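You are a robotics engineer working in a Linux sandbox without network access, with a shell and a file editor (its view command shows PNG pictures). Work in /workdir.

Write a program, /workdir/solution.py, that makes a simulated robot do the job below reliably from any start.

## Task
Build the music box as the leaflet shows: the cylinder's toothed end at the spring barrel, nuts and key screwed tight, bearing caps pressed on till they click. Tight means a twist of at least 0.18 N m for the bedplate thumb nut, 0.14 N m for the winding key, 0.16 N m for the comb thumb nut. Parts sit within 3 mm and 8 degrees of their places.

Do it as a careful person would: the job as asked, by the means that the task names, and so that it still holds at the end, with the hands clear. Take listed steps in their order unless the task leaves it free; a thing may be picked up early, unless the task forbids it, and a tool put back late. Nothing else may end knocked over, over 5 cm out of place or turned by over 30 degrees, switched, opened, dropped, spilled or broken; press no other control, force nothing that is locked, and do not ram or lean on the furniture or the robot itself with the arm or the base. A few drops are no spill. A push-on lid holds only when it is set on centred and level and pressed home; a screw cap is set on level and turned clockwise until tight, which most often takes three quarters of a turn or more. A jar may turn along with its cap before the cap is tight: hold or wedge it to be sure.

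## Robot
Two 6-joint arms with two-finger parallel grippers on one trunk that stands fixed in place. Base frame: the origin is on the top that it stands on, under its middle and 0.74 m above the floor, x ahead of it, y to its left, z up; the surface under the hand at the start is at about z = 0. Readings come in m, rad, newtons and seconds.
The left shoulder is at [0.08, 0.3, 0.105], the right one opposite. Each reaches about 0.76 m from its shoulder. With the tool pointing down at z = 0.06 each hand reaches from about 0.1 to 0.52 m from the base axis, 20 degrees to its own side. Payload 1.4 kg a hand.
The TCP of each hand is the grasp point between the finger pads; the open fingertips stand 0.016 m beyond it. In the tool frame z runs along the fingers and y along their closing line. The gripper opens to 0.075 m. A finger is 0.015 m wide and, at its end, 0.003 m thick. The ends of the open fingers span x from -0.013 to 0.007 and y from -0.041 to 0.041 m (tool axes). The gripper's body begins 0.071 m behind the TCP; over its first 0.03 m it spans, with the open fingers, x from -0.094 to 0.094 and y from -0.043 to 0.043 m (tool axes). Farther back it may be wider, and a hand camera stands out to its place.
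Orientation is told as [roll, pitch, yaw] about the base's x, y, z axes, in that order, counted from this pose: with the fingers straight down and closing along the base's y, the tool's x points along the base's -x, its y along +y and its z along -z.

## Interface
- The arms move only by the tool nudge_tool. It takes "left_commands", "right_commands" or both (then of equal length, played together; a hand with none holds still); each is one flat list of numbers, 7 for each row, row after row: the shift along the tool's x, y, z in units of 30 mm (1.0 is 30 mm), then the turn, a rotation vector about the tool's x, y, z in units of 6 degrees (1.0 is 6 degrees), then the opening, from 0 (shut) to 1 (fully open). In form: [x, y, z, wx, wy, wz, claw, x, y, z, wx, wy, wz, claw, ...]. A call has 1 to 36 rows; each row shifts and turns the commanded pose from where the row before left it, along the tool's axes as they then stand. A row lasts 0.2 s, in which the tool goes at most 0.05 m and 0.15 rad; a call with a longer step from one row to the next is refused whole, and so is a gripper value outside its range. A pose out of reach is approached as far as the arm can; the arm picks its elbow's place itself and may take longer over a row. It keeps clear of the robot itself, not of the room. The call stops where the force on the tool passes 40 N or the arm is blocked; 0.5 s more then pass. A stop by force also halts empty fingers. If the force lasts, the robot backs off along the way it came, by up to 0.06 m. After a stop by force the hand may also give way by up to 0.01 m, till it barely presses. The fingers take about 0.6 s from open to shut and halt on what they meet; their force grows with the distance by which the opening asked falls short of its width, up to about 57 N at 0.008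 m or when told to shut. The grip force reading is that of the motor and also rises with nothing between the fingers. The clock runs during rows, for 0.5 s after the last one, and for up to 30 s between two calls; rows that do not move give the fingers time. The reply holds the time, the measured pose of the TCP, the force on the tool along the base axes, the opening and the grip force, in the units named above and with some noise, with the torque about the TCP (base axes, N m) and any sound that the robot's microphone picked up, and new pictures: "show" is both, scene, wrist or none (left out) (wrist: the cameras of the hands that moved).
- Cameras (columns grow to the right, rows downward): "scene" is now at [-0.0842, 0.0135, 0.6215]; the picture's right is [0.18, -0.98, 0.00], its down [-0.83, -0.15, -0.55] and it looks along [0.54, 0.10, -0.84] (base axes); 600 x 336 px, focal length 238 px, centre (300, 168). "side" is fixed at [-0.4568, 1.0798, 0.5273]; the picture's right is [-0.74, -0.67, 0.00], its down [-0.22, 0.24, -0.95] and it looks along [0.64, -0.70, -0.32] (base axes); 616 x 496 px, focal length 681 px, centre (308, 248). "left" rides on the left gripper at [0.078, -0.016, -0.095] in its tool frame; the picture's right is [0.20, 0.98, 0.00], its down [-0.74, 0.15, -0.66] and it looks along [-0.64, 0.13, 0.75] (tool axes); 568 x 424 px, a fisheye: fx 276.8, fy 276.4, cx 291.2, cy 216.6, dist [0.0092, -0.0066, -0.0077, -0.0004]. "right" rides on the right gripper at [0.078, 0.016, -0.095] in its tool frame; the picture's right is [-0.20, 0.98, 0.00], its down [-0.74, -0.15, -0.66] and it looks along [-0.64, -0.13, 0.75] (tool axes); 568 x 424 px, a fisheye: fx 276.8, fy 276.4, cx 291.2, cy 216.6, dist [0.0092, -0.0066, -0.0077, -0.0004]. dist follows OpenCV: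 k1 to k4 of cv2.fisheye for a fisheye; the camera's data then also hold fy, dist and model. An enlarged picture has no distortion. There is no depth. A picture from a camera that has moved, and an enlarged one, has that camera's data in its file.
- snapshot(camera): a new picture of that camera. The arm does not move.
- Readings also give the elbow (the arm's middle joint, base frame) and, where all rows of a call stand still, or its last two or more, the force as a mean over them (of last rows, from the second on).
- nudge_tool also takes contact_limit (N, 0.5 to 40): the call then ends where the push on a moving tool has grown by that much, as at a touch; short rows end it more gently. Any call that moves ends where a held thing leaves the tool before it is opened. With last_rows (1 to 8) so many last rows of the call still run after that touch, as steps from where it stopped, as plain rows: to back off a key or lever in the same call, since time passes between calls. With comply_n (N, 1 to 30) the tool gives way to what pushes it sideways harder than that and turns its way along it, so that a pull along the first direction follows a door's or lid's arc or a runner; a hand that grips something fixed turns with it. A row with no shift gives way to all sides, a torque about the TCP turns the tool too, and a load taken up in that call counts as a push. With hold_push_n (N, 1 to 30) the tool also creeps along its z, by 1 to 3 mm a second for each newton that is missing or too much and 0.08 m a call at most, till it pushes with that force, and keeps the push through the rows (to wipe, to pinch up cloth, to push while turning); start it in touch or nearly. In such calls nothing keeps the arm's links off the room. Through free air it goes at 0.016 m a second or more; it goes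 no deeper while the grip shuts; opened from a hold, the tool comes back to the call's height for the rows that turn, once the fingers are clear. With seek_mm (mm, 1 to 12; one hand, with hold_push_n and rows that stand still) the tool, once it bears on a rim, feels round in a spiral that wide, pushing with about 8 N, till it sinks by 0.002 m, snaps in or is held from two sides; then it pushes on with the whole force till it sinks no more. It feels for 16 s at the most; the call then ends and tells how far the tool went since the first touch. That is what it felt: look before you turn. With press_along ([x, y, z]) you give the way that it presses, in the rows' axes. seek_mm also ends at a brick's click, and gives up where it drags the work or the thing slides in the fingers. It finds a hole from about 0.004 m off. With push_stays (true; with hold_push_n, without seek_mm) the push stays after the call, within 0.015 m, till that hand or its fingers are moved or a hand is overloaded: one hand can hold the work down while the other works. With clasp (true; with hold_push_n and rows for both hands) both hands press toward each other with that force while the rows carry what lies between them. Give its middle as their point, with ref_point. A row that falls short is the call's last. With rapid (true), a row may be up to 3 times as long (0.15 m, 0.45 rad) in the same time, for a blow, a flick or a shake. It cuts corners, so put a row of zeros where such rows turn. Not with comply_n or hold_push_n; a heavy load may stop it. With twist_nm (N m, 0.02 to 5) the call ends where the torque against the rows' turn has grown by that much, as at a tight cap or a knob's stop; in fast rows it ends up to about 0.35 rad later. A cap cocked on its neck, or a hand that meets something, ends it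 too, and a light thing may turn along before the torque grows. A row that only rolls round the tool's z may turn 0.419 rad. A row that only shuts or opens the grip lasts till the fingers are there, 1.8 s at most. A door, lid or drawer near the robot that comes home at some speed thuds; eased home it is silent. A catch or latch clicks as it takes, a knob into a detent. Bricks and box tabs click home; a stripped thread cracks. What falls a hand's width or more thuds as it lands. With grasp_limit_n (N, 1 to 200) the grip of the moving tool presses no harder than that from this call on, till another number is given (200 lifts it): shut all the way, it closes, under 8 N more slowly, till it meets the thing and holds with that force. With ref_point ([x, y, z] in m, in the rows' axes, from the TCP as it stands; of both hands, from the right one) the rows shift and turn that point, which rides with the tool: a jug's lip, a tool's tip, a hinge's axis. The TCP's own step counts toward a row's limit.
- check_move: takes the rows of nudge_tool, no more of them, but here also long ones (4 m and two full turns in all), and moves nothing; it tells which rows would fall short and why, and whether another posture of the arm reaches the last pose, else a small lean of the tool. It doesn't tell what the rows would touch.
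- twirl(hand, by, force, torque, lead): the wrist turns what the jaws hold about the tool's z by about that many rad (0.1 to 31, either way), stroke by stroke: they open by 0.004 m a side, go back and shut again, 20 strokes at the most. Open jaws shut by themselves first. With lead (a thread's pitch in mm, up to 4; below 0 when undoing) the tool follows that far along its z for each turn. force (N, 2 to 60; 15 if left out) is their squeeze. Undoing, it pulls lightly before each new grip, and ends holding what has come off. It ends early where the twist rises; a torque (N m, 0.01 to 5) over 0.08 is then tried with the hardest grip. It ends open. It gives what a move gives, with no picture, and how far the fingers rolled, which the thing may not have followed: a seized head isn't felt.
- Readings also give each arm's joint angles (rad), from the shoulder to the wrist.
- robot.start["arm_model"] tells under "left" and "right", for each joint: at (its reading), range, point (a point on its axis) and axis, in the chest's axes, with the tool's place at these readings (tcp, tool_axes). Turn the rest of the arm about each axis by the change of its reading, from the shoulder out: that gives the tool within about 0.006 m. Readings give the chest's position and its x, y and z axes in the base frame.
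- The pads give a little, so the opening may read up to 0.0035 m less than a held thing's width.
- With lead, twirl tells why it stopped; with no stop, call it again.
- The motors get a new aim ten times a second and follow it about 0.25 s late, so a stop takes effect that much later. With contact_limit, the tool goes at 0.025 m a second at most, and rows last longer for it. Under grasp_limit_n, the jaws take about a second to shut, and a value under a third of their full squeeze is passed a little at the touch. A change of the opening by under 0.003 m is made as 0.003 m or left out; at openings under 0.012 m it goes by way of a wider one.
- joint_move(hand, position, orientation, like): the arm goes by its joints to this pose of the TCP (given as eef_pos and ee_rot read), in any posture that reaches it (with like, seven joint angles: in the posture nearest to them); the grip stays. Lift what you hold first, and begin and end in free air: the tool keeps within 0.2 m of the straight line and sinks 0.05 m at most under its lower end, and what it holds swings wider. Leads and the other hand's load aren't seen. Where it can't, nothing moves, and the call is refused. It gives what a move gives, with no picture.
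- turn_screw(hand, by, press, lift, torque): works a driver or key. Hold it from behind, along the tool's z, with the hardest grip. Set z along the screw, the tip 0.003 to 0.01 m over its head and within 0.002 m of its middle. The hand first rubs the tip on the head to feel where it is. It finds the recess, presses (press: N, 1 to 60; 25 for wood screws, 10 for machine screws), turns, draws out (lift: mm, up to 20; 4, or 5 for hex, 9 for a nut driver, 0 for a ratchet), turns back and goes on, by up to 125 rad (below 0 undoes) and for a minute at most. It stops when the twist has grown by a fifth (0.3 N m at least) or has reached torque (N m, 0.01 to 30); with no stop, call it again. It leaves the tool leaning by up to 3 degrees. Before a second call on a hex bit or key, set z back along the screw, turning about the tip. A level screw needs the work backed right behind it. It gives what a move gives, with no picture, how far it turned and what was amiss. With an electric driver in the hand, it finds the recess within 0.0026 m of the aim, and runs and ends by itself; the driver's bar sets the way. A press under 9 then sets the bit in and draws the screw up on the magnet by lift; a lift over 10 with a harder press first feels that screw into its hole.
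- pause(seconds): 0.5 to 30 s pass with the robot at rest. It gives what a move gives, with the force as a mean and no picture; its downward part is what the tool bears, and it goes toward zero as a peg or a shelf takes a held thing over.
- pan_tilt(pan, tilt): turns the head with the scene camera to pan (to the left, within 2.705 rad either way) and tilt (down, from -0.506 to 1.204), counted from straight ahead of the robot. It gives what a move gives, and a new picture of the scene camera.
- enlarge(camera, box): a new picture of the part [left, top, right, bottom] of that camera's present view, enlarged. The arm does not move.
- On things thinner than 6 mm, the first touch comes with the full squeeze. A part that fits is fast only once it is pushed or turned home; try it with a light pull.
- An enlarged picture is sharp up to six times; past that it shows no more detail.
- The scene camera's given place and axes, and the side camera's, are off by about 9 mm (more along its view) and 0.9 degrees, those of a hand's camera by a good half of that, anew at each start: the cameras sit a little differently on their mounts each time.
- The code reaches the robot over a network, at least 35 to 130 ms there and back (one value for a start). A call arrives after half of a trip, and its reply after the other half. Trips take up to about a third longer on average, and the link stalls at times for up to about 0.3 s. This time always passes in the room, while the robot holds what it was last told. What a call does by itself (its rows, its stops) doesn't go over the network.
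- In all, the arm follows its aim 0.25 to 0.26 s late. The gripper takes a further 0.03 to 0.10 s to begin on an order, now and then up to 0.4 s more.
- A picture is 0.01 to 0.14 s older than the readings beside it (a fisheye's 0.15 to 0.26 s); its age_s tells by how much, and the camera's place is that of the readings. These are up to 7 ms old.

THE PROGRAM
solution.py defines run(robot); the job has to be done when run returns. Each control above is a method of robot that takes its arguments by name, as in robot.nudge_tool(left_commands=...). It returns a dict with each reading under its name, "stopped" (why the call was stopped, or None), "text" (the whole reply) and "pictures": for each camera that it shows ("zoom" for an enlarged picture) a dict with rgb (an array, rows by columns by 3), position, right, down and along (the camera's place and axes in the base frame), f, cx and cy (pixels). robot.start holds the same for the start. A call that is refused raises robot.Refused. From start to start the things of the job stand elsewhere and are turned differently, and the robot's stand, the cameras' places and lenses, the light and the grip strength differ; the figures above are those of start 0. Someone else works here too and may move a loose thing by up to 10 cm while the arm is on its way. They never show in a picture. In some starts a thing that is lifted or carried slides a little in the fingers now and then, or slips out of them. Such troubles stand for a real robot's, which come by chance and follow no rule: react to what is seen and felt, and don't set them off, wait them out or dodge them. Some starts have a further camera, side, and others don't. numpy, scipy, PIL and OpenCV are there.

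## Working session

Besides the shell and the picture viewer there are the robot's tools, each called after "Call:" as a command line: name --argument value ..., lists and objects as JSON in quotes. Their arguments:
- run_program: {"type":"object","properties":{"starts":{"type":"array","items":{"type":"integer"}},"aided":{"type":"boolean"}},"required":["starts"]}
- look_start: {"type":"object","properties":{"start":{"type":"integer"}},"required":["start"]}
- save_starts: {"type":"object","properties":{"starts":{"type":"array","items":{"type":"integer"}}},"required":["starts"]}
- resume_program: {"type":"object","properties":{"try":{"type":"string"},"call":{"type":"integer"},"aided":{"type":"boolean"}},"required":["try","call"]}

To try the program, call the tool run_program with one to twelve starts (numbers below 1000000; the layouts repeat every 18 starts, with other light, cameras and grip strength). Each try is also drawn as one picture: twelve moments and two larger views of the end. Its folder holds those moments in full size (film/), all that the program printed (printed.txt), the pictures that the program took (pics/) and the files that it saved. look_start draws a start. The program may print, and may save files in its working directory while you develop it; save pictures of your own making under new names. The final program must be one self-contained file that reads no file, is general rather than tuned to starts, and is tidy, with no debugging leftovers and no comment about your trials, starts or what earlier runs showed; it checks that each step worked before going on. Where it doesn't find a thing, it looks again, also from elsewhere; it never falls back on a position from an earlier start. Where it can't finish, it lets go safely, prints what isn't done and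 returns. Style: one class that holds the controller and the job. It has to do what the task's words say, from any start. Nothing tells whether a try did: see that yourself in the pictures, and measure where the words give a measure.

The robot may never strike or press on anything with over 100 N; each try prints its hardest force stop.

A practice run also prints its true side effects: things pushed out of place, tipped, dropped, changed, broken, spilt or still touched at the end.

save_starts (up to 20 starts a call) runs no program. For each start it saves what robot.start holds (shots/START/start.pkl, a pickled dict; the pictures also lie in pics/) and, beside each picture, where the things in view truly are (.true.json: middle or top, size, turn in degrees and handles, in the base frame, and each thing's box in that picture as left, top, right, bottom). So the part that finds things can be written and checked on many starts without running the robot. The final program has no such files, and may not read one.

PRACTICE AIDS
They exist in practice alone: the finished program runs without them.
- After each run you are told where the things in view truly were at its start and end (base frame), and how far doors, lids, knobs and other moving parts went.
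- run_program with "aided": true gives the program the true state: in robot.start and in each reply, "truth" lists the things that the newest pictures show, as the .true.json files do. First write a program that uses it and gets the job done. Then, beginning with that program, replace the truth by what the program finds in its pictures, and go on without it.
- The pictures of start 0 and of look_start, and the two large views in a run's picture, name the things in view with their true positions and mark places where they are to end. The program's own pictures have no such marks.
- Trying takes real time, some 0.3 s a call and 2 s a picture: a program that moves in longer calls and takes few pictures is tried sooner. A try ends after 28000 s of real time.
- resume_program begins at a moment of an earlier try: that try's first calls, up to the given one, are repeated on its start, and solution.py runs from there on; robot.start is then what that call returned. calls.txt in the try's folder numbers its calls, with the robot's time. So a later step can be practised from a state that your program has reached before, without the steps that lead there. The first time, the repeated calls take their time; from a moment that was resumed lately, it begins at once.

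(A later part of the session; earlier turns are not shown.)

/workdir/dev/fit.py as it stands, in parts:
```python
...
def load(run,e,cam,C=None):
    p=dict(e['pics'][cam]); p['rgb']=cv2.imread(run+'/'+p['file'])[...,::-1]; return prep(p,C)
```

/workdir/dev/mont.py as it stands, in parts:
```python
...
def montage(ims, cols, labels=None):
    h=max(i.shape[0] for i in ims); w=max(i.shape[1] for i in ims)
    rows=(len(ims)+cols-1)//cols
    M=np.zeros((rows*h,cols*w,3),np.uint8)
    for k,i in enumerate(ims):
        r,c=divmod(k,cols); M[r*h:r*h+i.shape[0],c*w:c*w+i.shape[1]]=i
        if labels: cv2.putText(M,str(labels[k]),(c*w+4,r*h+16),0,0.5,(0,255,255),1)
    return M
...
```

```bash
cd /workdir; cat dev/geo.py; cat dev/fit.py
```

```text
import numpy as np, pickle, cv2, time
from scipy.spatial.transform import Rotation as Rot
R0=np.diag([-1.,1.,-1.])
def rv(v): return cv2.Rodrigues(np.asarray(v,float))[0]
def logr(R): return Rot.from_matrix(R).as_rotvec()
def T(R=np.eye(3),p=(0,0,0)):
    M=np.eye(4); M[:3,:3]=R; M[:3,3]=p; return M
def inv(M): return T(M[:3,:3].T,-M[:3,:3].T@M[:3,3])
def Rz(a): return rv([0,0,a])
def Ry(a): return rv([0,a,0])
def Rx(a): return rv([a,0,0])
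def read_pose(r,h): return T(Rot.from_euler('xyz',r[h+'_ee_rot']).as_matrix()@R0,r[h+'_eef_pos'])
SIDE={'left':1,'right':-1}
def axis_of(h): return np.array([0.06,0.3*SIDE[h],0])
def sgn(h): s=-SIDE[h]; return np.array([s,1,1,1,-s,-s])
def read_q(r,h):
    q=np.array(r[h+'_joint angles'])[[0,1,3,4,5,6]]; q[4]-=np.pi/2; return q*sgn(h)
TCPW=np.array([0.044,0,0.1663])
def fk(h,q,full=False):
    R1=Rz(q[0]); o=axis_of(h)
    S=o+R1@[0.02,0,0.105]; E=S+R1@Ry(q[1])@[0,0,0.264]
    P=E+R1@Ry(q[1]+q[2]-np.pi/2)@[0.245,0,0.06]
    R4=R1@Ry(q[1]+q[2]+q[3]-np.pi); W=P+R4@[0,0,-0.074]
    R5=R4@Rx(q[4]); R=R5@Rz(q[5])@R0
    M=T(R,W+R@TCPW)
    if not full: return M
    pts=np.array([o,S,E,P,W,W]); ax=np.array([[0,0,1],R1[:,1],R1[:,1],R1[:,1],R4[:,0],R5[:,2]])
    return M,np.vstack([np.cross(ax,M[:3,3]-pts).T,ax.T]),pts,ax
def ik(h,G):
    W=G[:3,3]-G[:3,:3]@TCPW-axis_of(h)
    q1=np.arctan2(W[1],W[0]); M=Rz(-q1)@G[:3,:3]@R0
    q5=np.arcsin(np.clip(-M[1,2],-1,1)); b=np.arctan2(M[0,2],M[2,2]); q6=np.arctan2(M[1,0],M[1,1])
    x=np.hypot(W[0],W[1])+0.074*np.sin(b)-0.02; z=W[2]+0.074*np.cos(b)-0.105
    L1=0.264; L2=np.hypot(0.245,0.06); c=(x*x+z*z-L1*L1-L2*L2)/(2*L1*L2)
    if abs(c)>1: return None
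    e=np.arccos(c); q2=np.arctan2(x,z)-np.arctan2(L2*np.sin(e),L1+L2*np.cos(e))
    q3=e+np.arctan2(0.06,0.245)
    return np.array([q1,q2,q3,b+np.pi-q2-q3,q5,q6])
LO=np.array([-2.5,-1.53,0.45,-1.53,-1.53,-2.05]); HI=np.array([2.5,2.05,3.05,1.53,1.53,2.05])
def ok(h,G,m=0.04):
    q=ik(h,G); return q is not None and np.all(q>LO+m) and np.all(q<HI-m)
def tool(p,yaw=0,lean=0,az=None):
    """TCP at p, closing line turned by yaw, fingers leaning toward azimuth az"""
    az=yaw if az is None else az
    return T(rv(lean*np.array([np.sin(az),-np.cos(az),0]))@Rz(yaw)@R0,p)
def campose(p): 
    U,_,V=np.linalg.svd(np.c_[p['right'],p['down'],p['along']]); return T(U@V,p['position'])
def project(p,X):
    """camera frame points -> px"""
    X=np.asarray(X,float); fy=p.get('fy',p['f'])
    if p.get('model')=='fisheye':
        r=np.hypot(X[...,0],X[...,1])+1e-12; t=np.arctan2(r,X[...,2]); k=p['dist']; t2=t*t
        s=t*(1+t2*(k[0]+t2*(k[1]+t2*(k[2]+t2*k[3]))))/r
    else: s=1/np.maximum(X[...,2],1e-6)
    return np.stack([p['cx']+p['f']*s*X[...,0],p['cy']+fy*s*X[...,1]],-1)
def rays(p,uv):
    uv=np.asarray(uv,float); x=(uv[...,0]-p['cx'])/p['f']; y=(uv[...,1]-p['cy'])/p.get('fy',p['f'])
    if p.get('model')=='fisheye':
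        d=np.hypot(x,y)+1e-12; t=d.copy(); k=p['dist']
        for _ in range(8): t2=t*t; t=d/(1+t2*(k[0]+t2*(k[1]+t2*(k[2]+t2*k[3]))))
        return np.stack([x/d*np.sin(t),y/d*np.sin(t),np.cos(t)],-1)
    v=np.stack([x,y,np.ones_like(x)],-1); return v/np.linalg.norm(v,axis=-1,keepdims=True)
def xf(M,X): return np.asarray(X,float)@M[:3,:3].T+M[:3,3]
class Rig:
    def __init__(s,robot):
        s.rb=robot; s.r=robot.start; s.log=[]; s.n=0
        s.C={h:read_pose(s.r,h) for h in SIDE}; s.g={h:1.0 for h in SIDE}; s.pics=dict(robot.start['pictures'])
        s.keep('start',{},robot.start)
    def keep(s,name,kw,r,tag=None):
        e={a:b for a,b in r.items() if a not in('pictures','text')}
        e.update(name=name,tag=tag,kw={a:b for a,b in kw.items() if 'commands' not in a},C={h:s.C[h].copy() for h in SIDE},n=s.n,pics={})
        if name not in('enlarge','snapshot'): e['text']=r['text']
        for c,p in r.get('pictures',{}).items():
            e['pics'][c]={a:b for a,b in p.items() if a!='rgb'}; e['pics'][c]['file']='p%04d_%s.png'%(s.n,c)
            cv2.imwrite(e['pics'][c]['file'],p['rgb'][...,::-1])
        s.log.append(e)
    def call(s,name,tag=None,**kw):
        t=time.time(); r=getattr(s.rb,name)(**kw); s.n+=1; s.keep(name,kw,r,tag); s.log[-1]['real']=time.time()-t
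        if 'left_eef_pos' in r: s.r=r
        for c,p in r.get('pictures',{}).items(): s.pics[c]=p
        return r
    def save(s): pickle.dump(s.log,open('log.pkl','wb'))
    def rows(s,h,poses,g):
        out=[]; C=s.C[h]
        for G in poses:
            D=inv(C)@G; out+=list(D[:3,3]/0.03)+list(logr(D[:3,:3])/(np.pi/30))+[g]; C=G
        s.C[h]=C; return [float(x) for x in out]
    def play(s,paths,show='none',tag=None,**kw):
        n=max(len(v) for v in paths.values())
        paths={h:list(v)+[v[-1]]*(n-len(v)) for h,v in paths.items()}
        for i in range(0,n,36):
            r=s.call('nudge_tool',tag=tag,show=show if i+36>=n else 'none',**{h+'_commands':s.rows(h,v[i:i+36],s.g[h]) for h,v in paths.items()},**kw)
            if r['stopped']: print('stopped',s.n,tag,r['stopped']); break
            if 'out of reach' in r['text']:
                print('short',s.n,tag)
                for h in paths: s.sync(h)
                break
        return r
    def sync(s,h,G=None):
        G=read_pose(s.r,h) if G is None else G; s.C[h]=G
        return s.call('joint_move',hand=h,position=[float(x) for x in G[:3,3]],orientation=[float(x) for x in Rot.from_matrix(G[:3,:3]@R0).as_euler('xyz')],like=list(s.r[h+'_joint angles']))
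    def goto(s,h,G,show='none',tag=None,zmin=0.1):
        P=s.jline(h,s.C[h],G)
        for M in P[:-1]: M[2,3]=max(M[2,3],zmin)
        Q=[];A=s.C[h]
        for M in P: Q+=s.line(A,M,0.049,0.149);A=M
        return s.play({h:Q+[G]*4},show=show,tag=tag)
    def line(s,A,B,dp=0.04,dr=0.13):
        w=logr(B[:3,:3]@A[:3,:3].T); d=B[:3,3]-A[:3,3]
        n=int(max(1,np.ceil(np.linalg.norm(d)/dp),np.ceil(np.linalg.norm(w)/dr)))
        return [T(rv(w*k/n)@A[:3,:3],A[:3,3]+d*k/n) for k in range(1,n+1)]
    def jline(s,h,A,B,dp=0.04,dr=0.13):
        qa,qb=ik(h,A),ik(h,B); n=1
        while True:
            P=[fk(h,qa+(qb-qa)*k/n) for k in range(n+1)]
            if all(np.linalg.norm(b[:3,3]-a[:3,3])<dp and np.linalg.norm(logr(a[:3,:3].T@b[:3,:3]))<dr for a,b in zip(P,P[1:])): return P[1:]
            n+=1
    def zoom(s,cam,Xw,mag,tag=None):
        """enlarge about the world point Xw (nominal camera)"""
        p=s.pics[cam]
        if cam in SIDE:
            if not hasattr(s,'mount'): s.mount={h:inv(read_pose(s.rb.start,h))@campose(s.rb.start['pictures'][h]) for h in SIDE}
            C=read_pose(s.r,cam)@s.mount[cam]
        else: C=campose(p)
        u,v=project(p,xf(inv(C),Xw)); H,W=p['rgb'].shape[:2]; w,hh=W/mag/2,H/mag/2
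        u=np.clip(u,w,W-w); v=np.clip(v,hh,H-hh)
        return s.call('enlarge',tag=tag,camera=cam,box=[float(u-w),float(v-hh),float(u+w),float(v+hh)])
if __name__=='__main__':
    np.set_printoptions(precision=4,suppress=True)
    for st in (0,2):
      d=pickle.load(open(f'/workdir/shots/{st}/start.pkl','rb'))
      for h in SIDE:
        q=read_q(d,h); M=read_pose(d,h); print(q,ik(h,M),(fk(h,q)-M)[:3,3])
from geo import *
class Shape:
    """Edges (fillet centre lines) and convex solids of a rigid thing; built in mm."""
    def __init__(s): s.rows=[]; s.solids=[]; s.luma=1.0
    def edge(s,P,t,rho,n1,n2,w,wc=0.0):
        n=len(P); f=lambda a,k:np.broadcast_to(np.asarray(a,float),(n,k))
        s.rows.append(np.hstack([P*1e-3,f(t,3),f(n1,3),f(n2,3),f([rho*1e-3,w,wc,s.luma],4)]))
    def box(s,lo,hi,rho=0.0,w=1.0,wc=0.0,step=3.0,foot=1.0,n=None):
        lo,hi=np.array(lo,float),np.array(hi,float); c=(lo+hi)/2; h=(hi-lo)/2; I=np.eye(3)
        s.solids.append(np.vstack([np.c_[I,hi*1e-3],np.c_[-I,-lo*1e-3]]))
        if w==0: return s
        for a in range(3):
            b,d=(a+1)%3,(a+2)%3; k=max(2,int(round(2*h[a]/step))) if n is None else n[a]
            if k==0: continue
            u=(np.arange(k)+0.5)/k*2-1
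            for sb in (1,-1):
                for sd in (1,-1):
                    low=(b==2 and sb<0) or (d==2 and sd<0)
                    P=c+np.outer(u*(h[a]-rho),I[a])+I[b]*sb*(h[b]-rho)+I[d]*sd*(h[d]-rho)
                    s.edge(P,I[a],rho,I[b]*sb,I[d]*sd,w*(foot if low else 1),wc)
        return s
    def rim(s,c,r,up=1,rho=0.0,w=1.0,wc=1.0,n=36,axis=2,hole=False):
        I=np.eye(3); a,b,z=I[(axis+1)%3],I[(axis+2)%3],I[axis]; t=(np.arange(n)+0.5)*2*np.pi/n
        out=np.outer(np.cos(t),a)+np.outer(np.sin(t),b); sg=-1 if hole else 1
        s.edge(np.array(c,float)+out*(r-sg*rho)-z*up*rho,np.cross(z,out),rho,z*up,out*sg,w,wc); return s
    def rod(s,c,r,z0,z1,rho=0.0,side=1.0,top=1.0,foot=0.0,wc=0.0,n=24,m=5,axis=2):
        I=np.eye(3); a,b,z=I[(axis+1)%3],I[(axis+2)%3],I[axis]; c=c[0]*a+c[1]*b
        t=np.arange(12)*np.pi/6; N=np.outer(np.cos(t),a)+np.outer(np.sin(t),b)
        s.solids.append(np.vstack([np.c_[N,(N@c+r*0.966)*1e-3],np.r_[z,z1*1e-3],np.r_[-z,-z0*1e-3]]))
        if side:
            P=c+np.outer(z0+(z1-z0)*(np.arange(m)+0.5)/m,z)
            for sg in (1,-1): s.edge(P,z*sg,r,0,0,side)
        if top: s.rim(c+z*z1,r,1,rho,top,wc,n,axis)
        if foot: s.rim(c+z*z0,r,-1,rho,foot,wc if axis!=2 else 0,n,axis)
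        return s
    def stud(s,c,r,z0,z1,tip=1.8,m=8):
        s.luma=0.1; s.rod(c,r,z0,z1-1.2,top=0,m=m); s.rim((c[0],c[1],z1),tip+0.5,1,0.5,1.0,0.0,10); s.luma=1.0; return s
    def add(s,o,M,edges=True):
        R,p=M[:3,:3],M[:3,3]
        for e in o.rows if edges else []:
            e=e.copy(); e[:,:12]=(e[:,:12].reshape(-1,3)@R.T).reshape(-1,12); e[:,:3]+=p; s.rows.append(e)
        for q in o.solids: N=q[:,:3]@R.T; s.solids.append(np.c_[N,q[:,3]+N@p])
        return s
    def outline(s,eye):
        E=np.vstack(s.rows); P,t,n1,n2=E[:,:3],E[:,3:6],E[:,6:9],E[:,9:12]; v=eye-P; v/=np.linalg.norm(v,axis=1)[:,None]
        f1,f2=(n1*v).sum(1)>0,(n2*v).sum(1)>0; limb=~n1.any(1); crease=f1&f2
        n=np.cross(t,v); L=np.linalg.norm(n,axis=1); n/=L[:,None]+1e-9
        n*=np.where(((n1+n2)*n).sum(1)<0,-1,1)[:,None]
        n[crease]=(n1+n2)[crease]*0.7071
        w=np.where(crease,E[:,14],E[:,13])*(f1|f2|limb)*(L>0.2)
        return P+n*E[:,12:13],t,w,n,E[:,15]
def hidden(solids,X,eye,margin=-0.0003):
    out=np.zeros(len(X),bool); D=eye-X
    for q in solids:
        a=D@q[:,:3].T; b=q[:,3]+margin-X@q[:,:3].T; t=b/np.where(np.abs(a)<1e-12,1e-12,a)
        out|=np.maximum(np.where(a<0,t,0).max(1),0)<np.where(a>=0,t,1).min(1).clip(None,1)
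    return out
def prep(p,C=None):
    p=dict(p); lab=cv2.cvtColor(p['rgb'].astype(np.float32)/255,cv2.COLOR_RGB2Lab)
    p['lab']=cv2.GaussianBlur(lab*np.float32([1,1.5,1]),(0,0),0.8); p['C']=campose(p) if C is None else C
    return p
def samples(shape,M,p,blocks=()):
    eye=xf(inv(M),p['C'][:3,3]); X,t,w,n,lu=shape.outline(eye); idx=np.flatnonzero(w>0)
    idx=idx[~hidden(shape.solids,X[idx],eye)]
    if len(blocks): idx=idx[~hidden(blocks,xf(M,X[idx]),p['C'][:3,3],0.0012)]
    A=inv(p['C'])@M; Xc=xf(A,X[idx]); uv=project(p,Xc); H,W=p['rgb'].shape[:2]
    good=(uv[:,0]>4)&(uv[:,0]<W-5)&(uv[:,1]>4)&(uv[:,1]<H-5)&(Xc[:,2]>0.02)
    if p.get('model')=='fisheye': good&=np.hypot(uv[:,0]-p['cx'],uv[:,1]-p['cy'])<272
    idx,Xc,uv=idx[good],Xc[good],uv[good]
    D=np.stack([(project(p,Xc+A[:3,k]*1e-5)-uv)*1e5 for k in range(3)],-1)
    d=np.einsum('nij,nj->ni',D,t[idx]); d/=np.linalg.norm(d,axis=1)[:,None]+1e-9
    nn=np.c_[-d[:,1],d[:,0]]; g=np.einsum('ni,nij->nj',nn,D)
    sg=np.where((g*n[idx]).sum(1)<0,-1,1)[:,None]
    return dict(idx=idx,X=X[idx],uv=uv,n=nn*sg,g=g*sg,w=w[idx],luma=lu[idx])
def profiles(p,uv,n,L,luma):
    k=np.arange(-L-1,L+2); t=np.c_[n[:,1],-n[:,0]]
    pts=(uv[:,None,None]+n[:,None,None]*k[None,None,:,None]+t[:,None,None]*np.array([-1.5,0,1.5])[None,:,None,None]-0.5).astype(np.float32)
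    I=cv2.remap(p['lab'],pts.reshape(len(uv),-1,2),None,cv2.INTER_LINEAR,borderMode=cv2.BORDER_REPLICATE).reshape(len(uv),3,-1,3)
    I[...,0]*=luma[:,None,None]
    m=I.mean(1); gn=np.linalg.norm(m[:,2:]-m[:,:-2],axis=-1)/2; gt=np.linalg.norm(I[:,2,1:-1]-I[:,0,1:-1],axis=-1)/3
    return gn,gt
def match(p,S,L):
    gn,gt=profiles(p,S['uv'],S['n'],L+1,S['luma']); k=np.arange(-L,L+1); c=gn[:,1:-1]
    sc=np.where((c>=gn[:,:-2])&(c>gn[:,2:])&(c>1.5*gt[:,1:-1]),c/(c+4.0),0)*np.exp(-0.5*(k/(0.9*L))**2)
    b=sc.argmax(1); i=np.arange(len(b)); a0,a1,a2=gn[i,b],gn[i,b+1],gn[i,b+2]
    return k[b]+np.clip(0.5*(a0-a2)/np.minimum(a0-2*a1+a2,-1e-6),-.5,.5),np.where((sc[i,b]>0)&(a1>0.7),a1/(a1+4.0),0)
def step_pose(M,x,pivot):
    R=rv(x[3:]); return M@T(R,x[:3]+pivot-R@pivot)
def fit(shape,M0,views,sig,blocks=(),ranges=(10,6,4,3,2,2),M=None,pivot=np.zeros(3),px=1.5):
    M=M0.copy() if M is None else M; W0=np.diag(1/np.asarray(sig,float)**2)
    for L in ranges:
        J=[];r=[];w=[];w0=[]
        for p in views:
            S=samples(shape,M,p,blocks)
            if len(S['w'])==0: continue
            d,q=match(p,S,L); J.append(np.c_[S['g'],np.cross(S['X']-pivot,S['g'])]); r.append(d); w.append(q*S['w']); w0.append(S['w'])
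        if not J: return M,0.0,np.linalg.inv(W0)
        J,r,w,w0=np.vstack(J),np.concatenate(r),np.concatenate(w),np.concatenate(w0)
        D=inv(M0)@M; x0=np.r_[xf(D,pivot)-pivot,logr(D[:3,:3])]; x=np.zeros(6)
        for c in (L*1.0,L*0.6,L*0.4,L*0.3):
            e=r-J@x; k=w/(1+(e/max(c,0.6))**2)**2/(px*max(1,L/3))**2
            H=J.T@(J*k[:,None])+W0; x=np.linalg.solve(H,J.T@(k*r)-W0@x0)
        M=step_pose(M,x,pivot)
    e=r-J@x
    return M,float((w0*(w>0.15*w0)*(np.abs(e)<1.2)).sum()/w0.sum()),np.linalg.inv(H)
def gradients(p,blur):
    im=cv2.GaussianBlur(p['lab'],(0,0),blur); gx=cv2.Sobel(im,-1,1,0,scale=blur/8); gy=cv2.Sobel(im,-1,0,1,scale=blur/8)
    out=[]
    for a in np.arange(8)*np.pi/8:
        g=np.linalg.norm(gx*np.cos(a)+gy*np.sin(a),axis=-1)-np.linalg.norm(gy*np.cos(a)-gx*np.sin(a),axis=-1); g=np.maximum(g,0); out.append(g/(g+4))
    return np.array(out)
def shift_search(shape,M,p,R,blocks=(),blur=2.0,st=2):
    """best image shift of the outline within R px"""
    S=samples(shape,M,p,blocks)
    if len(S['w'])<4: return 0,np.zeros(2)
    if ('G',blur) not in p: p['G',blur]=gradients(p,blur)
    G=p['G',blur]; o=np.round(np.arctan2(S['n'][:,1],S['n'][:,0])/(np.pi/8)).astype(int)%8; k=np.arange(-R,R+1,st)
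    u=(S['uv'][:,0,None].astype(int)+k).clip(0,G.shape[2]-1); v=(S['uv'][:,1,None].astype(int)+k).clip(0,G.shape[1]-1)
    sc=np.einsum('n,nij->ij',S['w']/S['w'].sum(),G[o[:,None,None],v[:,:,None],u[:,None,:]]); i,j=np.unravel_index(sc.argmax(),sc.shape)
    return sc[i,j],np.array([k[j],k[i]],float)
def turn_about_eye(M,p,X,d):
    """turn M about the camera so that its point X shifts by d px"""
    a=xf(inv(p['C'])@M,X); b=rays(p,project(p,a)+d); a/=np.linalg.norm(a)
    return p['C']@T(rv(np.cross(a,b)))@inv(p['C'])@M
def draw(im,shape,M,p,blocks=(),sc=1,col=(0,0,255)):
    S=samples(shape,M,p,blocks)
    for (u,v),n in zip(S['uv']*sc-0.5,S['n']): cv2.line(im,(int(16*(u-n[1]*1.2*sc)),int(16*(v+n[0]*1.2*sc))),(int(16*(u+n[1]*1.2*sc)),int(16*(v-n[0]*1.2*sc))),col,1,cv2.LINE_AA,4)
    return im
def load(run,e,cam,C=None):
    p=dict(e['pics'][cam]); p['rgb']=cv2.imread(run+'/'+p['file'])[...,::-1]; return prep(p,C)
```

```bash
cd /workdir; cat dev/bed.py dev/ba.py dev/kin.py dev/a6.py solution.py; ls runs/006_start10 | head -100; ls shots/0 shots/0/pics
```

```text
from ba import *
BED=dict(L=126,W=53,t=0,hx=100,hy=-37,hr=3.4,bx0=-50,bx1=50,by0=-48,by1=-26,bz=23,sx=37,sy=-37,sr=2.8,sz=46,ax=-100,ay=26,ar=2.9,ar2=3,az=35,
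  plx=-66,prx=66,pw=5,py0=-0.7,py1=27,pz=40,ps=4.7,pzs=23,gx=100,gy=26,gw=14.2,gz=8)
def bedplate(d):
    s=Shape().box((-d['L'],-d['W'],-4),(d['L'],d['W'],d['t']),wc=1.0,foot=0,n=(60,26,0))
    s.box((d['bx0'],d['by0'],d['t']),(d['bx1'],d['by1'],d['bz']),rho=0.6,w=0.5,wc=0.3,foot=0.3,n=(20,6,5))
    for g in (1,-1):
        s.rim((g*d['hx'],d['hy'],d['t']),d['hr'],hole=True,n=14)
        s.stud((g*d['sx'],d['sy']),d['sr'],d['bz'],d['sz'])
    s.stud((d['ax'],d['ay']),d['ar'],24,d['az'],m=5).rod((d['ax'],d['ay']),d['ar2'],0,24,side=0.5,top=0)
    pc=(d['py0']+d['py1'])/2
    for x in (d['plx'],d['prx']):
        s.box((x-d['pw'],d['py0'],d['t']),(x+d['pw'],d['py1'],d['pzs']),rho=0.6,w=0.5,wc=0.1,foot=0.3,n=(2,5,5))
        for y0,y1 in ((d['py0'],pc-d['ps']),(pc+d['ps'],d['py1'])): s.box((x-d['pw'],y0,d['pzs']),(x+d['pw'],y1,d['pz']),rho=0.6,w=0.5,wc=0.2,foot=0,n=(3,3,5))
    s.box((d['gx']-d['gw'],d['gy']-d['gw'],d['t']),(d['gx']+d['gw'],d['gy']+d['gw'],d['gz']),rho=0.4,w=0.5,wc=0.2,foot=0.3,n=(7,7,2))
    return s
BASE=dict(L=144,W=92,t=23,rho=4,sx=100,sy=-56,sr=2.8,sz=42,p0=-61.5,p1=0,p2=56,py=68,pr=5.6,pz=67,qr=2.4,qz=96,so=0)
def base(d):
    s=Shape().box((-d['L'],-d['W'],0),(d['L'],d['W'],d['t']),rho=d['rho'],foot=0.3,n=(60,40,3))
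    for g in (1,-1): s.stud((d['so']+g*d['sx'],d['sy']),d['sr'],d['t'],d['sz']).rim((d['so']+g*d['sx'],d['sy'],d['t']),d['sr'],-1,0,1,0,10)
    for k in ('p0','p1','p2'):
        s.rod((d[k],d['py']),d['pr'],d['t'],d['pz'],rho=1.0,n=12,m=10,foot=0.5); s.rod((d[k],d['py']),d['qr'],d['pz'],d['qz'],rho=1.5,n=6,m=8)
    return s
def groups_of(run,tags,h,shape,M0):
    log=pickle.load(open(run+'/log.pkl','rb')); out=[]; last=None
    for e in log:
        if 'left_eef_pos' in e: last=e
        if not (e['tag'] or '').startswith(tags): continue
        if h in e['pics']:
            p=load(run,e,h); bl=finger_blocks(read_pose(last,h),0.075); sc,d=shift_search(shape,M0,p,40,bl)
            M=turn_about_eye(M0,p,np.zeros(3),d); M,q,_=fit(shape,M,[p],[.01]*3+[.1]*3,bl,ranges=(14,10,8,6,4,3,2))
            out.append(dict(M=M,views=[p],blocks=bl,q=q,e=last,tag=e['tag'],run=run,n=e['n'])); p.pop(('G',2.0))
        elif 'zoom' in e['pics']:
            g=out[-1]; g['views'].append(load(run,e,'zoom',g['views'][0]['C']))
    return out
if __name__=='__main__':
    from mont import montage
    G=[]
    for run,c in (('runs/008_start10',(0.42,0.235,0.004)),('runs/008_start1',(0.47,0.185,0.004))):
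        G+=groups_of(run,('bed',),'left',bedplate(BED),T(Rz(-np.pi/2),c))
    print(np.round([g['q'] for g in G],2))
    free=[k for k in BED if k not in('L','t')]; par=BED
    for L in (14,8,5,3): par=bundle(bedplate,par,free,G,L,2,verbose=L<4)
    pickle.dump(par,open('dev/bedpar.pkl','wb'))
    def crop(g,sh,X,sc=3,r=66):
        p=g['views'][1]; u,v=project(p,xf(inv(p['C'])@g['M'],np.array(X)*1e-3)).astype(int)
        if not(r<u<568-r and r<v<568-r) or hidden(g['blocks'],xf(g['M'],np.array([X])*1e-3),p['C'][:3,3])[0]: return None
        im=draw(cv2.resize(p['rgb'][...,::-1],None,fx=sc,fy=sc,interpolation=cv2.INTER_CUBIC),sh,g['M'],p,g['blocks'],sc)
        return p['f']/np.linalg.norm(xf(g['M'],np.array(X)*1e-3)-p['C'][:3,3]),im[(v-r)*sc:(v+r)*sc,(u-r)*sc:(u+r)*sc]
    def best(G,sh,X,n): return [c[1] for c in sorted([c for c in [crop(g,sh,X) for g in G if len(g['views'])>1] if c],key=lambda c:-c[0])[:n]]
    sh=bedplate(par); ims=best(G,sh,(-100,26,20),1)+best(G,sh,(37,-37,35),1)+best(G,sh,(66,13,28),2)+best(G,sh,(100,26,4),1)
    B=[]
    for run,c in (('runs/008_start10',(0.343,-0.055,0)),('runs/008_start1',(0.38,-0.10,0))):
        B+=groups_of(run,('base',),'right',base(BASE),T(Rz(-np.pi/2),c))
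    print(np.round([g['q'] for g in B],2)); B=[g for g in B if g['q']>0.45]
    free=[k for k in BASE if k not in('sx',)]; par=BASE
    for L in (16,12,8,5,3): par=bundle(base,par,free,B,L,2,verbose=L<4)
    pickle.dump(par,open('dev/basepar.pkl','wb'))
    sh=base(par); ims+=best(B,sh,(100,-55,35),1)+best(B,sh,(0,66,80),2)
    cv2.imwrite('dev/m1.png',montage(ims,4))
from fit import *
def bundle(make,par,free,groups,L=3,iters=3,sig=None,verbose=True,psig=2.0):
    """groups: dicts with M (model->frame), views, blocks, optional M0,sig. Returns refined par."""
    par=dict(par); p0=dict(par)
    for it in range(iters):
        sh=make(par); var=[make({**par,k:par[k]+0.02}) for k in free]; nf=len(free); per=[]
        for g in groups:
            Js=[];Jd=[];r=[];w=[]
            for p in g['views']:
                S=samples(sh,g['M'],p,g.get('blocks',()))
                if len(S['w'])==0: continue
                d,q=match(p,S,L); eye=xf(inv(g['M']),p['C'][:3,3])
                Jd.append(np.stack([(((lambda X: X[S['idx']]-S['X'] if len(X)==len(np.vstack(sh.rows)) else 0*S['X'])(v.outline(eye)[0]))*S['g']).sum(1)/0.02 for v in var],1))
                Js.append(np.c_[S['g'],np.cross(S['X'],S['g'])]); r.append(d); w.append(q*S['w'])
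            per.append([np.vstack(Js),np.clip(np.vstack(Jd),-30,30),np.concatenate(r),np.concatenate(w),np.zeros(6)])
        y=np.zeros(nf)
        for c in (L,L*0.5,max(0.6,L*0.25),0.6):
            H=np.eye(nf)/psig**2; b=np.array([p0[k]-par[k] for k in free])/psig**2; keep=[]
            for g,(J,D,r,w,x) in zip(groups,per):
                e=r-J@x-D@y; k=w/(1+(e/c)**2)**2; W0=np.diag(1/np.array(g.get('sig',[.05]*3+[.3]*3))**2)
                E=inv(g.get('M0',g['M']))@g['M']; x0=np.r_[E[:3,3],logr(E[:3,:3])]
                A=np.linalg.inv(J.T@(J*k[:,None])+W0); B=J.T@(D*k[:,None]); a=J.T@(k*r)-W0@x0
                H+=D.T@(D*k[:,None])-B.T@A@B; b+=D.T@(k*r)-B.T@A@a; keep.append((A,B,a))
            y=np.linalg.solve(H,b)
            for q,(A,B,a) in zip(per,keep): q[4]=A@(a-B@y)
        for g,q in zip(groups,per): g['M']=step_pose(g['M'],q[4],np.zeros(3))
        for k,v in zip(free,y): par[k]+=v
    e=np.concatenate([(r-J@x-D@y)[w>0] for J,D,r,w,x in per]); sd=np.sqrt(np.diag(np.linalg.inv(H)))
    if verbose: print('mad %.2f'%np.median(np.abs(e)),' '.join('%s=%.2f(%.2f)'%(k,par[k],s) for k,s in zip(free,sd)))
    return par
def finger_blocks(G,width,grow=0.004):
    out=[]
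    for sg in (1,-1):
        pts=np.array([[x,sg*(width/2+y),z] for x,y,z in [(7,0,16),(-10,0,16),(7,4,16),(-10,4,16),(10,0,-60),(-94,0,-60),(10,28,-60),(-94,28,-60)]],float)
        pts[:,[0,2]]*=1e-3; pts[:,1]=sg*(width/2+np.array([0,0,4,4,0,0,28,28])*1e-3)
        from scipy.spatial import ConvexHull
        q=ConvexHull(xf(G,pts)).equations; q=np.unique(q.round(6),axis=0); out.append(np.c_[q[:,:3],-q[:,3]+grow])
    b=Shape().box((-94,-70,-130),(14,70,-52),w=0); out+=Shape().add(b,G).solids
    return out
import numpy as np, pickle
from scipy.spatial.transform import Rotation as Rot
R0=np.diag([-1.,1.,-1.])
def rv(v): return Rot.from_rotvec(v).as_matrix()
def logr(R): return Rot.from_matrix(R).as_rotvec()
def T(R=np.eye(3),p=(0,0,0)):
    M=np.eye(4); M[:3,:3]=R; M[:3,3]=p; return M
def inv(M): return T(M[:3,:3].T,-M[:3,:3].T@M[:3,3])
def read_pose(r,h): return T(Rot.from_euler('xyz',r[h+'_ee_rot']).as_matrix()@R0,r[h+'_eef_pos'])
class Arm:
    def __init__(s,start,h):
        m=start['arm_model'][h]; k=[0,1,3,4,5,6]; s.k=k
        s.at=np.array(m['at'])[k]; s.rng=np.array(m['range'])[k]
        s.pt=np.array(m['point'])[k]+[0,0,0.105]; s.ax=np.array(m['axis'])[k]; s.ax/=np.linalg.norm(s.ax,axis=1)[:,None]
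        R=np.array(m['tool_axes']).T; U,_,V=np.linalg.svd(R)
        s.T0=T(U@V,np.array(m['tcp'])+[0,0,0.105])
    def fk(s,q,jac=False):
        M=np.eye(4); P=[];A=[]
        for i in range(6):
            P.append(M[:3,:3]@s.pt[i]+M[:3,3]); A.append(M[:3,:3]@s.ax[i])
            R=rv(s.ax[i]*(q[i]-s.at[i])); M=M@T(R,s.pt[i]-R@s.pt[i])
        M=M@s.T0
        if not jac: return M
        P=np.array(P);A=np.array(A)
        return M,np.vstack([np.cross(A,M[:3,3]-P).T,A.T]),P,A
    def ik(s,G,q=None):
        q=s.at.copy() if q is None else np.array(q,float)
        for it in range(60):
            M,J,_,_=s.fk(q,True)
            e=np.r_[G[:3,3]-M[:3,3],logr(G[:3,:3]@M[:3,:3].T)]
            if np.abs(e).max()<1e-6: break
            d=np.linalg.solve(J.T@J+1e-6*np.eye(6),J.T@e); d*=min(1,0.4/np.abs(d).max())
            q=q+d
        return q,np.abs(e).max()
if __name__=='__main__':
    np.set_printoptions(precision=4,suppress=True,linewidth=150)
    for st in (0,2,5):
      d=pickle.load(open(f'/workdir/shots/{st}/start.pkl','rb'))
      for h in ('left','right'):
        a=Arm(d,h)
        M,J,P,A=a.fk(np.array([0,0,np.pi/2,np.pi/2,np.pi/2,0]),True)
        print(st,h);print(np.c_[P,A]);print(M[:3])
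        Tm=read_pose(d,h); p=d['pictures'][h]
        C=T(np.c_[p['right'],p['down'],p['along']],p['position'])
        print((inv(Tm)@C)[:3]); print('fk vs read',(inv(Tm)@a.fk(np.array(d[h+'_joint angles'])[a.k]))[:3,3])
import sys; sys.path.insert(0,'dev')
from geo import *; from plot import *
from scipy.optimize import least_squares
np.set_printoptions(precision=1,suppress=True,linewidth=170)
D=pickle.load(open('dev/calib1.pkl','rb')); h='left'
def grav(q):
    M,J,P,A=fk(h,q,True)
    coms=[(1.4,(P[1]+P[2])/2),(1.0,(P[2]+P[3])/2),(0.45,P[3]*.5+P[4]*.5),(0.4,P[4]),(0.8,xf(M,[-0.04,0,-0.09]))]
    first=[1,2,3,4,5]; tau=np.zeros(6)
    for (m,c),k in zip(coms,first):
        for j in range(k+1): tau[j]+=A[j]@np.cross(c-P[j],[0,0,-9.81*m])
    return tau
ims=[]
for run,o in D.items():
    mount=inv(o[0]['tool'])@o[0]['C']; Q=[ik(h,g['C']@inv(mount)) for g in o]; Qc=[ik(h,g['cmd']) for g in o]; tau=[grav(q) for q in Q]
    print(run,'sd',np.median([g['sd'] for g in o],0)*1e3, 'mount var',np.std([(inv(g['tool'])@g['C'])[:3,3] for g in o],0)*1e3)
    for mode in ('none','off','flex','flex+lash'):
        def res(x,pr=True):
            Bw=T(Rz(-np.pi/2+x[2]),np.array(o[0]['c'])+[x[0],x[1],x[3]]); m=mount@T(rv(x[7:10]),x[4:7]); r=[]
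            for g,q,qc,t in zip(o,Q,Qc,tau):
                dq=x[10:16]*(mode!='none')+x[16:22]*t*('flex' in mode)+x[22:28]*np.tanh((qc-q)/0.004)*('lash' in mode)
                E=fk(h,q+dq)@m@g['B']; r.append(np.r_[(E[:3,3]-Bw[:3,3])*1e3,logr(E[:3,:3]@Bw[:3,:3].T)*1e3])
            r=np.array(r)
            return np.r_[(r/[1,1,1,4,4,4]).ravel(),x/np.r_[.0005,.0005,.005,.001,[.005]*3,[.01]*3,[.08]*6,[.05]*6,[.02]*6]] if pr else r
        f=least_squares(res,np.zeros(28),loss='soft_l1'); r=res(f.x,False); x=f.x*1e3
        print(mode,'rms',r[:42].std(0),'lash part',r[42:].std(0)); print('   bed',x[:4],'mount',x[4:10],'off',x[10:16],'flex',x[16:22],'lash',x[22:])
import sys,json,glob; sys.path.insert(0,'/workdir/dev')
from geo import *
def run(robot):
    s=Rig(robot); rng=np.random.default_rng(2)
    bed=np.array([t for t in robot.start['truth'] if t['name']=='bedplate'][0]['centre'])*[1,1,0]
    base=np.array([0.343,-0.055,0]) if bed[1]>0.2 else np.array([0.38,-0.10,0])
    mount={h:inv(read_pose(robot.start,h))@campose(robot.start['pictures'][h]) for h in SIDE}
    def sample(h,c,zlo,dz=0.06,cone=0.88):
        for k in range(100000):
            d=c-axis_of(h); az=np.arctan2(d[1],d[0])
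            G=tool(c*[1,1,0]+[rng.uniform(-.14,.03),rng.uniform(-.12,.12),rng.uniform(zlo,zlo+dz)],az+rng.uniform(-1.9,1.9),rng.uniform(0,0.6),az+rng.uniform(-.7,.7))
            if not ok(h,G,0.08) or ik(h,G)[2]>2.25: continue
            v=xf(inv(G@mount[h]),c); v/=np.linalg.norm(v)
            if v[2]>cone and v[1]<-0.08: return G
    s.sync('left',s.C['left'].copy()); s.sync('right',s.C['right'].copy())
    loc=lambda o,x,y,z:o+np.array([y,-x,z])*1e-3
    for i in range(24): s.goto('left',sample('left',bed,0.095),show='wrist',tag='bed')
    for X in [(-100,26,25),(-66,13,35),(66,13,35),(100,26,10),(37,-37,40),(-100,-37,4)]:
        for k in range(3):
            c=loc(bed,*X); s.goto('left',sample('left',c,0.095,0.01,0.96),show='wrist',tag='bed'); s.zoom('left',c,5,tag='bed')
    G=tool(bed+[-0.07,0,0.10],0,0.2); s.goto('left',G,show='wrist',tag='lash'); q=ik('left',G)
    for j in range(6):
        for e in (0.05,0.0,-0.05,0.0):
            d=np.zeros(6); d[j]=e; P=s.jline('left',s.C['left'],fk('left',q+d)); s.play({'left':P+P[-1:]*4},show='wrist',tag='lash%d'%j)
    s.goto('left',tool([0.3,0.4,0.15],0,0))
    for i in range(18): s.goto('right',sample('right',base,0.135),show='wrist',tag='base',zmin=0.135)
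    for X in [(100,-56,35),(-100,-56,35),(56,68,75),(0,68,75),(-62,68,75)]:
        for k in range(3):
            c=loc(base,*X); G=sample('right',c,0.135,0.01,0.94)
            if G is not None: s.goto('right',G,show='wrist',tag='base',zmin=0.135); s.zoom('right',c,4,tag='base')
    s.save()
calls.txt
film
film.png
log.pkl
p0000_left.png
p0000_right.png
p0000_scene.png
p0000_side.png
p0002_zoom.png
p0004_zoom.png
p0006_zoom.png
p0008_zoom.png
p0010_zoom.png
p0012_zoom.png
p0014_zoom.png
p0016_zoom.png
p0018_zoom.png
p0020_zoom.png
p0022_zoom.png
p0024_zoom.png
p0026_zoom.png
p0028_zoom.png
p0030_zoom.png
p0032_zoom.png
p0034_zoom.png
p0036_zoom.png
p0038_zoom.png
p0040_zoom.png
p0042_zoom.png
p0044_zoom.png
p0046_zoom.png
p0048_zoom.png
p0050_zoom.png
p0052_zoom.png
p0054_zoom.png
p0056_zoom.png
p0058_zoom.png
p0060_zoom.png
p0062_zoom.png
p0064_zoom.png
p0066_zoom.png
p0068_zoom.png
p0070_zoom.png
pics
printed.txt
solution.py
shots/0:
pics
start.pkl

shots/0/pics:
000_left.json
000_left.png
000_left.true.json
000_right.json
000_right.png
000_right.true.json
000_scene.json
000_scene.png
000_scene.true.json
000_side.json
000_side.png
000_side.true.json
```

View /workdir/start0/pics/000_scene.png

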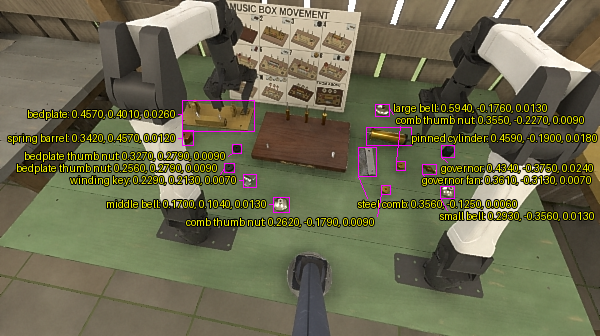

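```bash
cd /workdir; python3 - <<'E'
import pickle
log=pickle.load(open('runs/006_start10/log.pkl','rb'))
for e in log:
    if 'zoom' in e['pics']: print(e['n'],e['tag'],end=' | ')
print()
for t in log[0]['truth']: print(t)
E
cat dev/mont.py
```

```text
2 steel comb | 4 steel comb | 6 steel comb | 8 middle bell | 10 middle bell | 12 middle bell | 14 comb thumb nut | 16 comb thumb nut | 18 comb thumb nut | 20 governor fan | 22 governor fan | 24 governor fan | 26 small bell | 28 small bell | 30 pinned cylinder | 32 pinned cylinder | 34 pinned cylinder | 36 governor | 38 governor | 40 governor | 42 large bell | 44 large bell | 46 large bell | 48 winding key | 50 winding key | 52 winding key | 54 bearing cap | 56 bearing cap | 58 bearing cap | 60 bedplate thumb nut | 62 bedplate thumb nut | 64 bedplate thumb nut | 66 spring barrel | 68 spring barrel | 70 spring barrel | 
{'name': 'bedplate', 'centre': [0.42, 0.235, 0.026], 'size': [0.252, 0.106, 0.052], 'yaw': -90.0, 'tilt': 0, 'foot_top_z': [0.0, 0.052]}
{'name': 'spring barrel', 'centre': [0.237, 0.283, 0.012], 'size': [0.044, 0.044, 0.024], 'yaw': -107.0, 'tilt': 0, 'foot_top_z': [0.0, 0.024]}
{'name': 'pinned cylinder', 'centre': [0.387, -0.27, 0.018], 'size': [0.141, 0.037, 0.037], 'yaw': 11.0, 'tilt': 0, 'foot_top_z': [0.0, 0.037]}
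{'name': 'steel comb', 'centre': [0.567, -0.518, 0.006], 'size': [0.1, 0.044, 0.012], 'yaw': -130.0, 'tilt': 0, 'foot_top_z': [0.0, 0.012]}
{'name': 'governor', 'centre': [0.254, -0.254, 0.024], 'size': [0.022, 0.022, 0.047], 'yaw': 174.0, 'tilt': 0, 'foot_top_z': [0.0, 0.047]}
{'name': 'governor fan', 'centre': [0.316, -0.346, 0.007], 'size': [0.04, 0.013, 0.014], 'yaw': 149.0, 'tilt': 0, 'foot_top_z': [0.0, 0.014]}
{'name': 'large bell', 'centre': [0.111, -0.148, 0.013], 'size': [0.05, 0.05, 0.026], 'yaw': -29.0, 'tilt': 0, 'foot_top_z': [0.0, 0.026]}
{'name': 'middle bell', 'centre': [0.355, -0.453, 0.013], 'size': [0.043, 0.043, 0.026], 'yaw': 106.0, 'tilt': 0, 'foot_top_z': [0.0, 0.026]}
{'name': 'small bell', 'centre': [0.183, -0.319, 0.013], 'size': [0.036, 0.036, 0.026], 'yaw': 101.0, 'tilt': 0, 'foot_top_z': [0.0, 0.026]}
{'name': 'bedplate thumb nut', 'centre': [0.314, 0.153, 0.009], 'size': [0.026, 0.026, 0.018], 'yaw': -11.0, 'tilt': 0, 'foot_top_z': [0.0, 0.018]}
{'name': 'bedplate thumb nut', 'centre': [0.313, 0.245, 0.009], 'size': [0.026, 0.026, 0.018], 'yaw': -92.0, 'tilt': 0, 'foot_top_z': [0.0, 0.018]}
{'name': 'winding key', 'centre': [0.167, 0.089, 0.007], 'size': [0.042, 0.014, 0.028], 'yaw': 45.0, 'tilt': 90, 'foot_top_z': [0.0, 0.014]}
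{'name': 'bearing cap', 'centre': [0.267, 0.148, 0.008], 'size': [0.017, 0.035, 0.015], 'yaw': 20.0, 'tilt': 0, 'foot_top_z': [0.0, 0.015]}
{'name': 'bearing cap', 'centre': [0.153, 0.21, 0.008], 'size': [0.017, 0.035, 0.015], 'yaw': 117.0, 'tilt': 0, 'foot_top_z': [0.0, 0.015]}
{'name': 'comb thumb nut', 'centre': [0.464, -0.38, 0.009], 'size': [0.023, 0.023, 0.018], 'yaw': 18.0, 'tilt': 0, 'foot_top_z': [0.0, 0.018]}
{'name': 'comb thumb nut', 'centre': [0.13, -0.436, 0.009], 'size': [0.023, 0.023, 0.018], 'yaw': -96.0, 'tilt': 0, 'foot_top_z': [0.0, 0.018]}
import sys, cv2, numpy as np
def montage(ims, cols, labels=None):
    h=max(i.shape[0] for i in ims); w=max(i.shape[1] for i in ims)
    rows=(len(ims)+cols-1)//cols
    M=np.zeros((rows*h,cols*w,3),np.uint8)
    for k,i in enumerate(ims):
        r,c=divmod(k,cols); M[r*h:r*h+i.shape[0],c*w:c*w+i.shape[1]]=i
        if labels: cv2.putText(M,str(labels[k]),(c*w+4,r*h+16),0,0.5,(0,255,255),1)
    return M
if __name__=='__main__':
    out=sys.argv[1]; cols=int(sys.argv[2]); sc=float(sys.argv[3])
    fs=sys.argv[4:]
    ims=[cv2.resize(cv2.imread(f),None,fx=sc,fy=sc,interpolation=cv2.INTER_AREA if sc<1 else cv2.INTER_CUBIC) for f in fs]
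    cv2.imwrite(out,montage(ims,cols,['/'.join(f.split('/')[-3:]).replace('/pics','') for f in fs]))
```

```bash
cd /workdir; python3 - <<'E'
import cv2,sys
sys.path.insert(0,'dev')
from mont import montage
ns=[2,4,6,8,10,14,16,20,22,24,30,32,34,36,38,48,50,52,54,56,58,60,66,68]
ims=[cv2.resize(cv2.imread('runs/006_start10/p%04d_zoom.png'%n),None,fx=0.5,fy=0.5,interpolation=cv2.INTER_AREA) for n in ns]
cv2.imwrite('dev/m1.png',montage(ims,6,ns))
E
```

```text
(no output)
```

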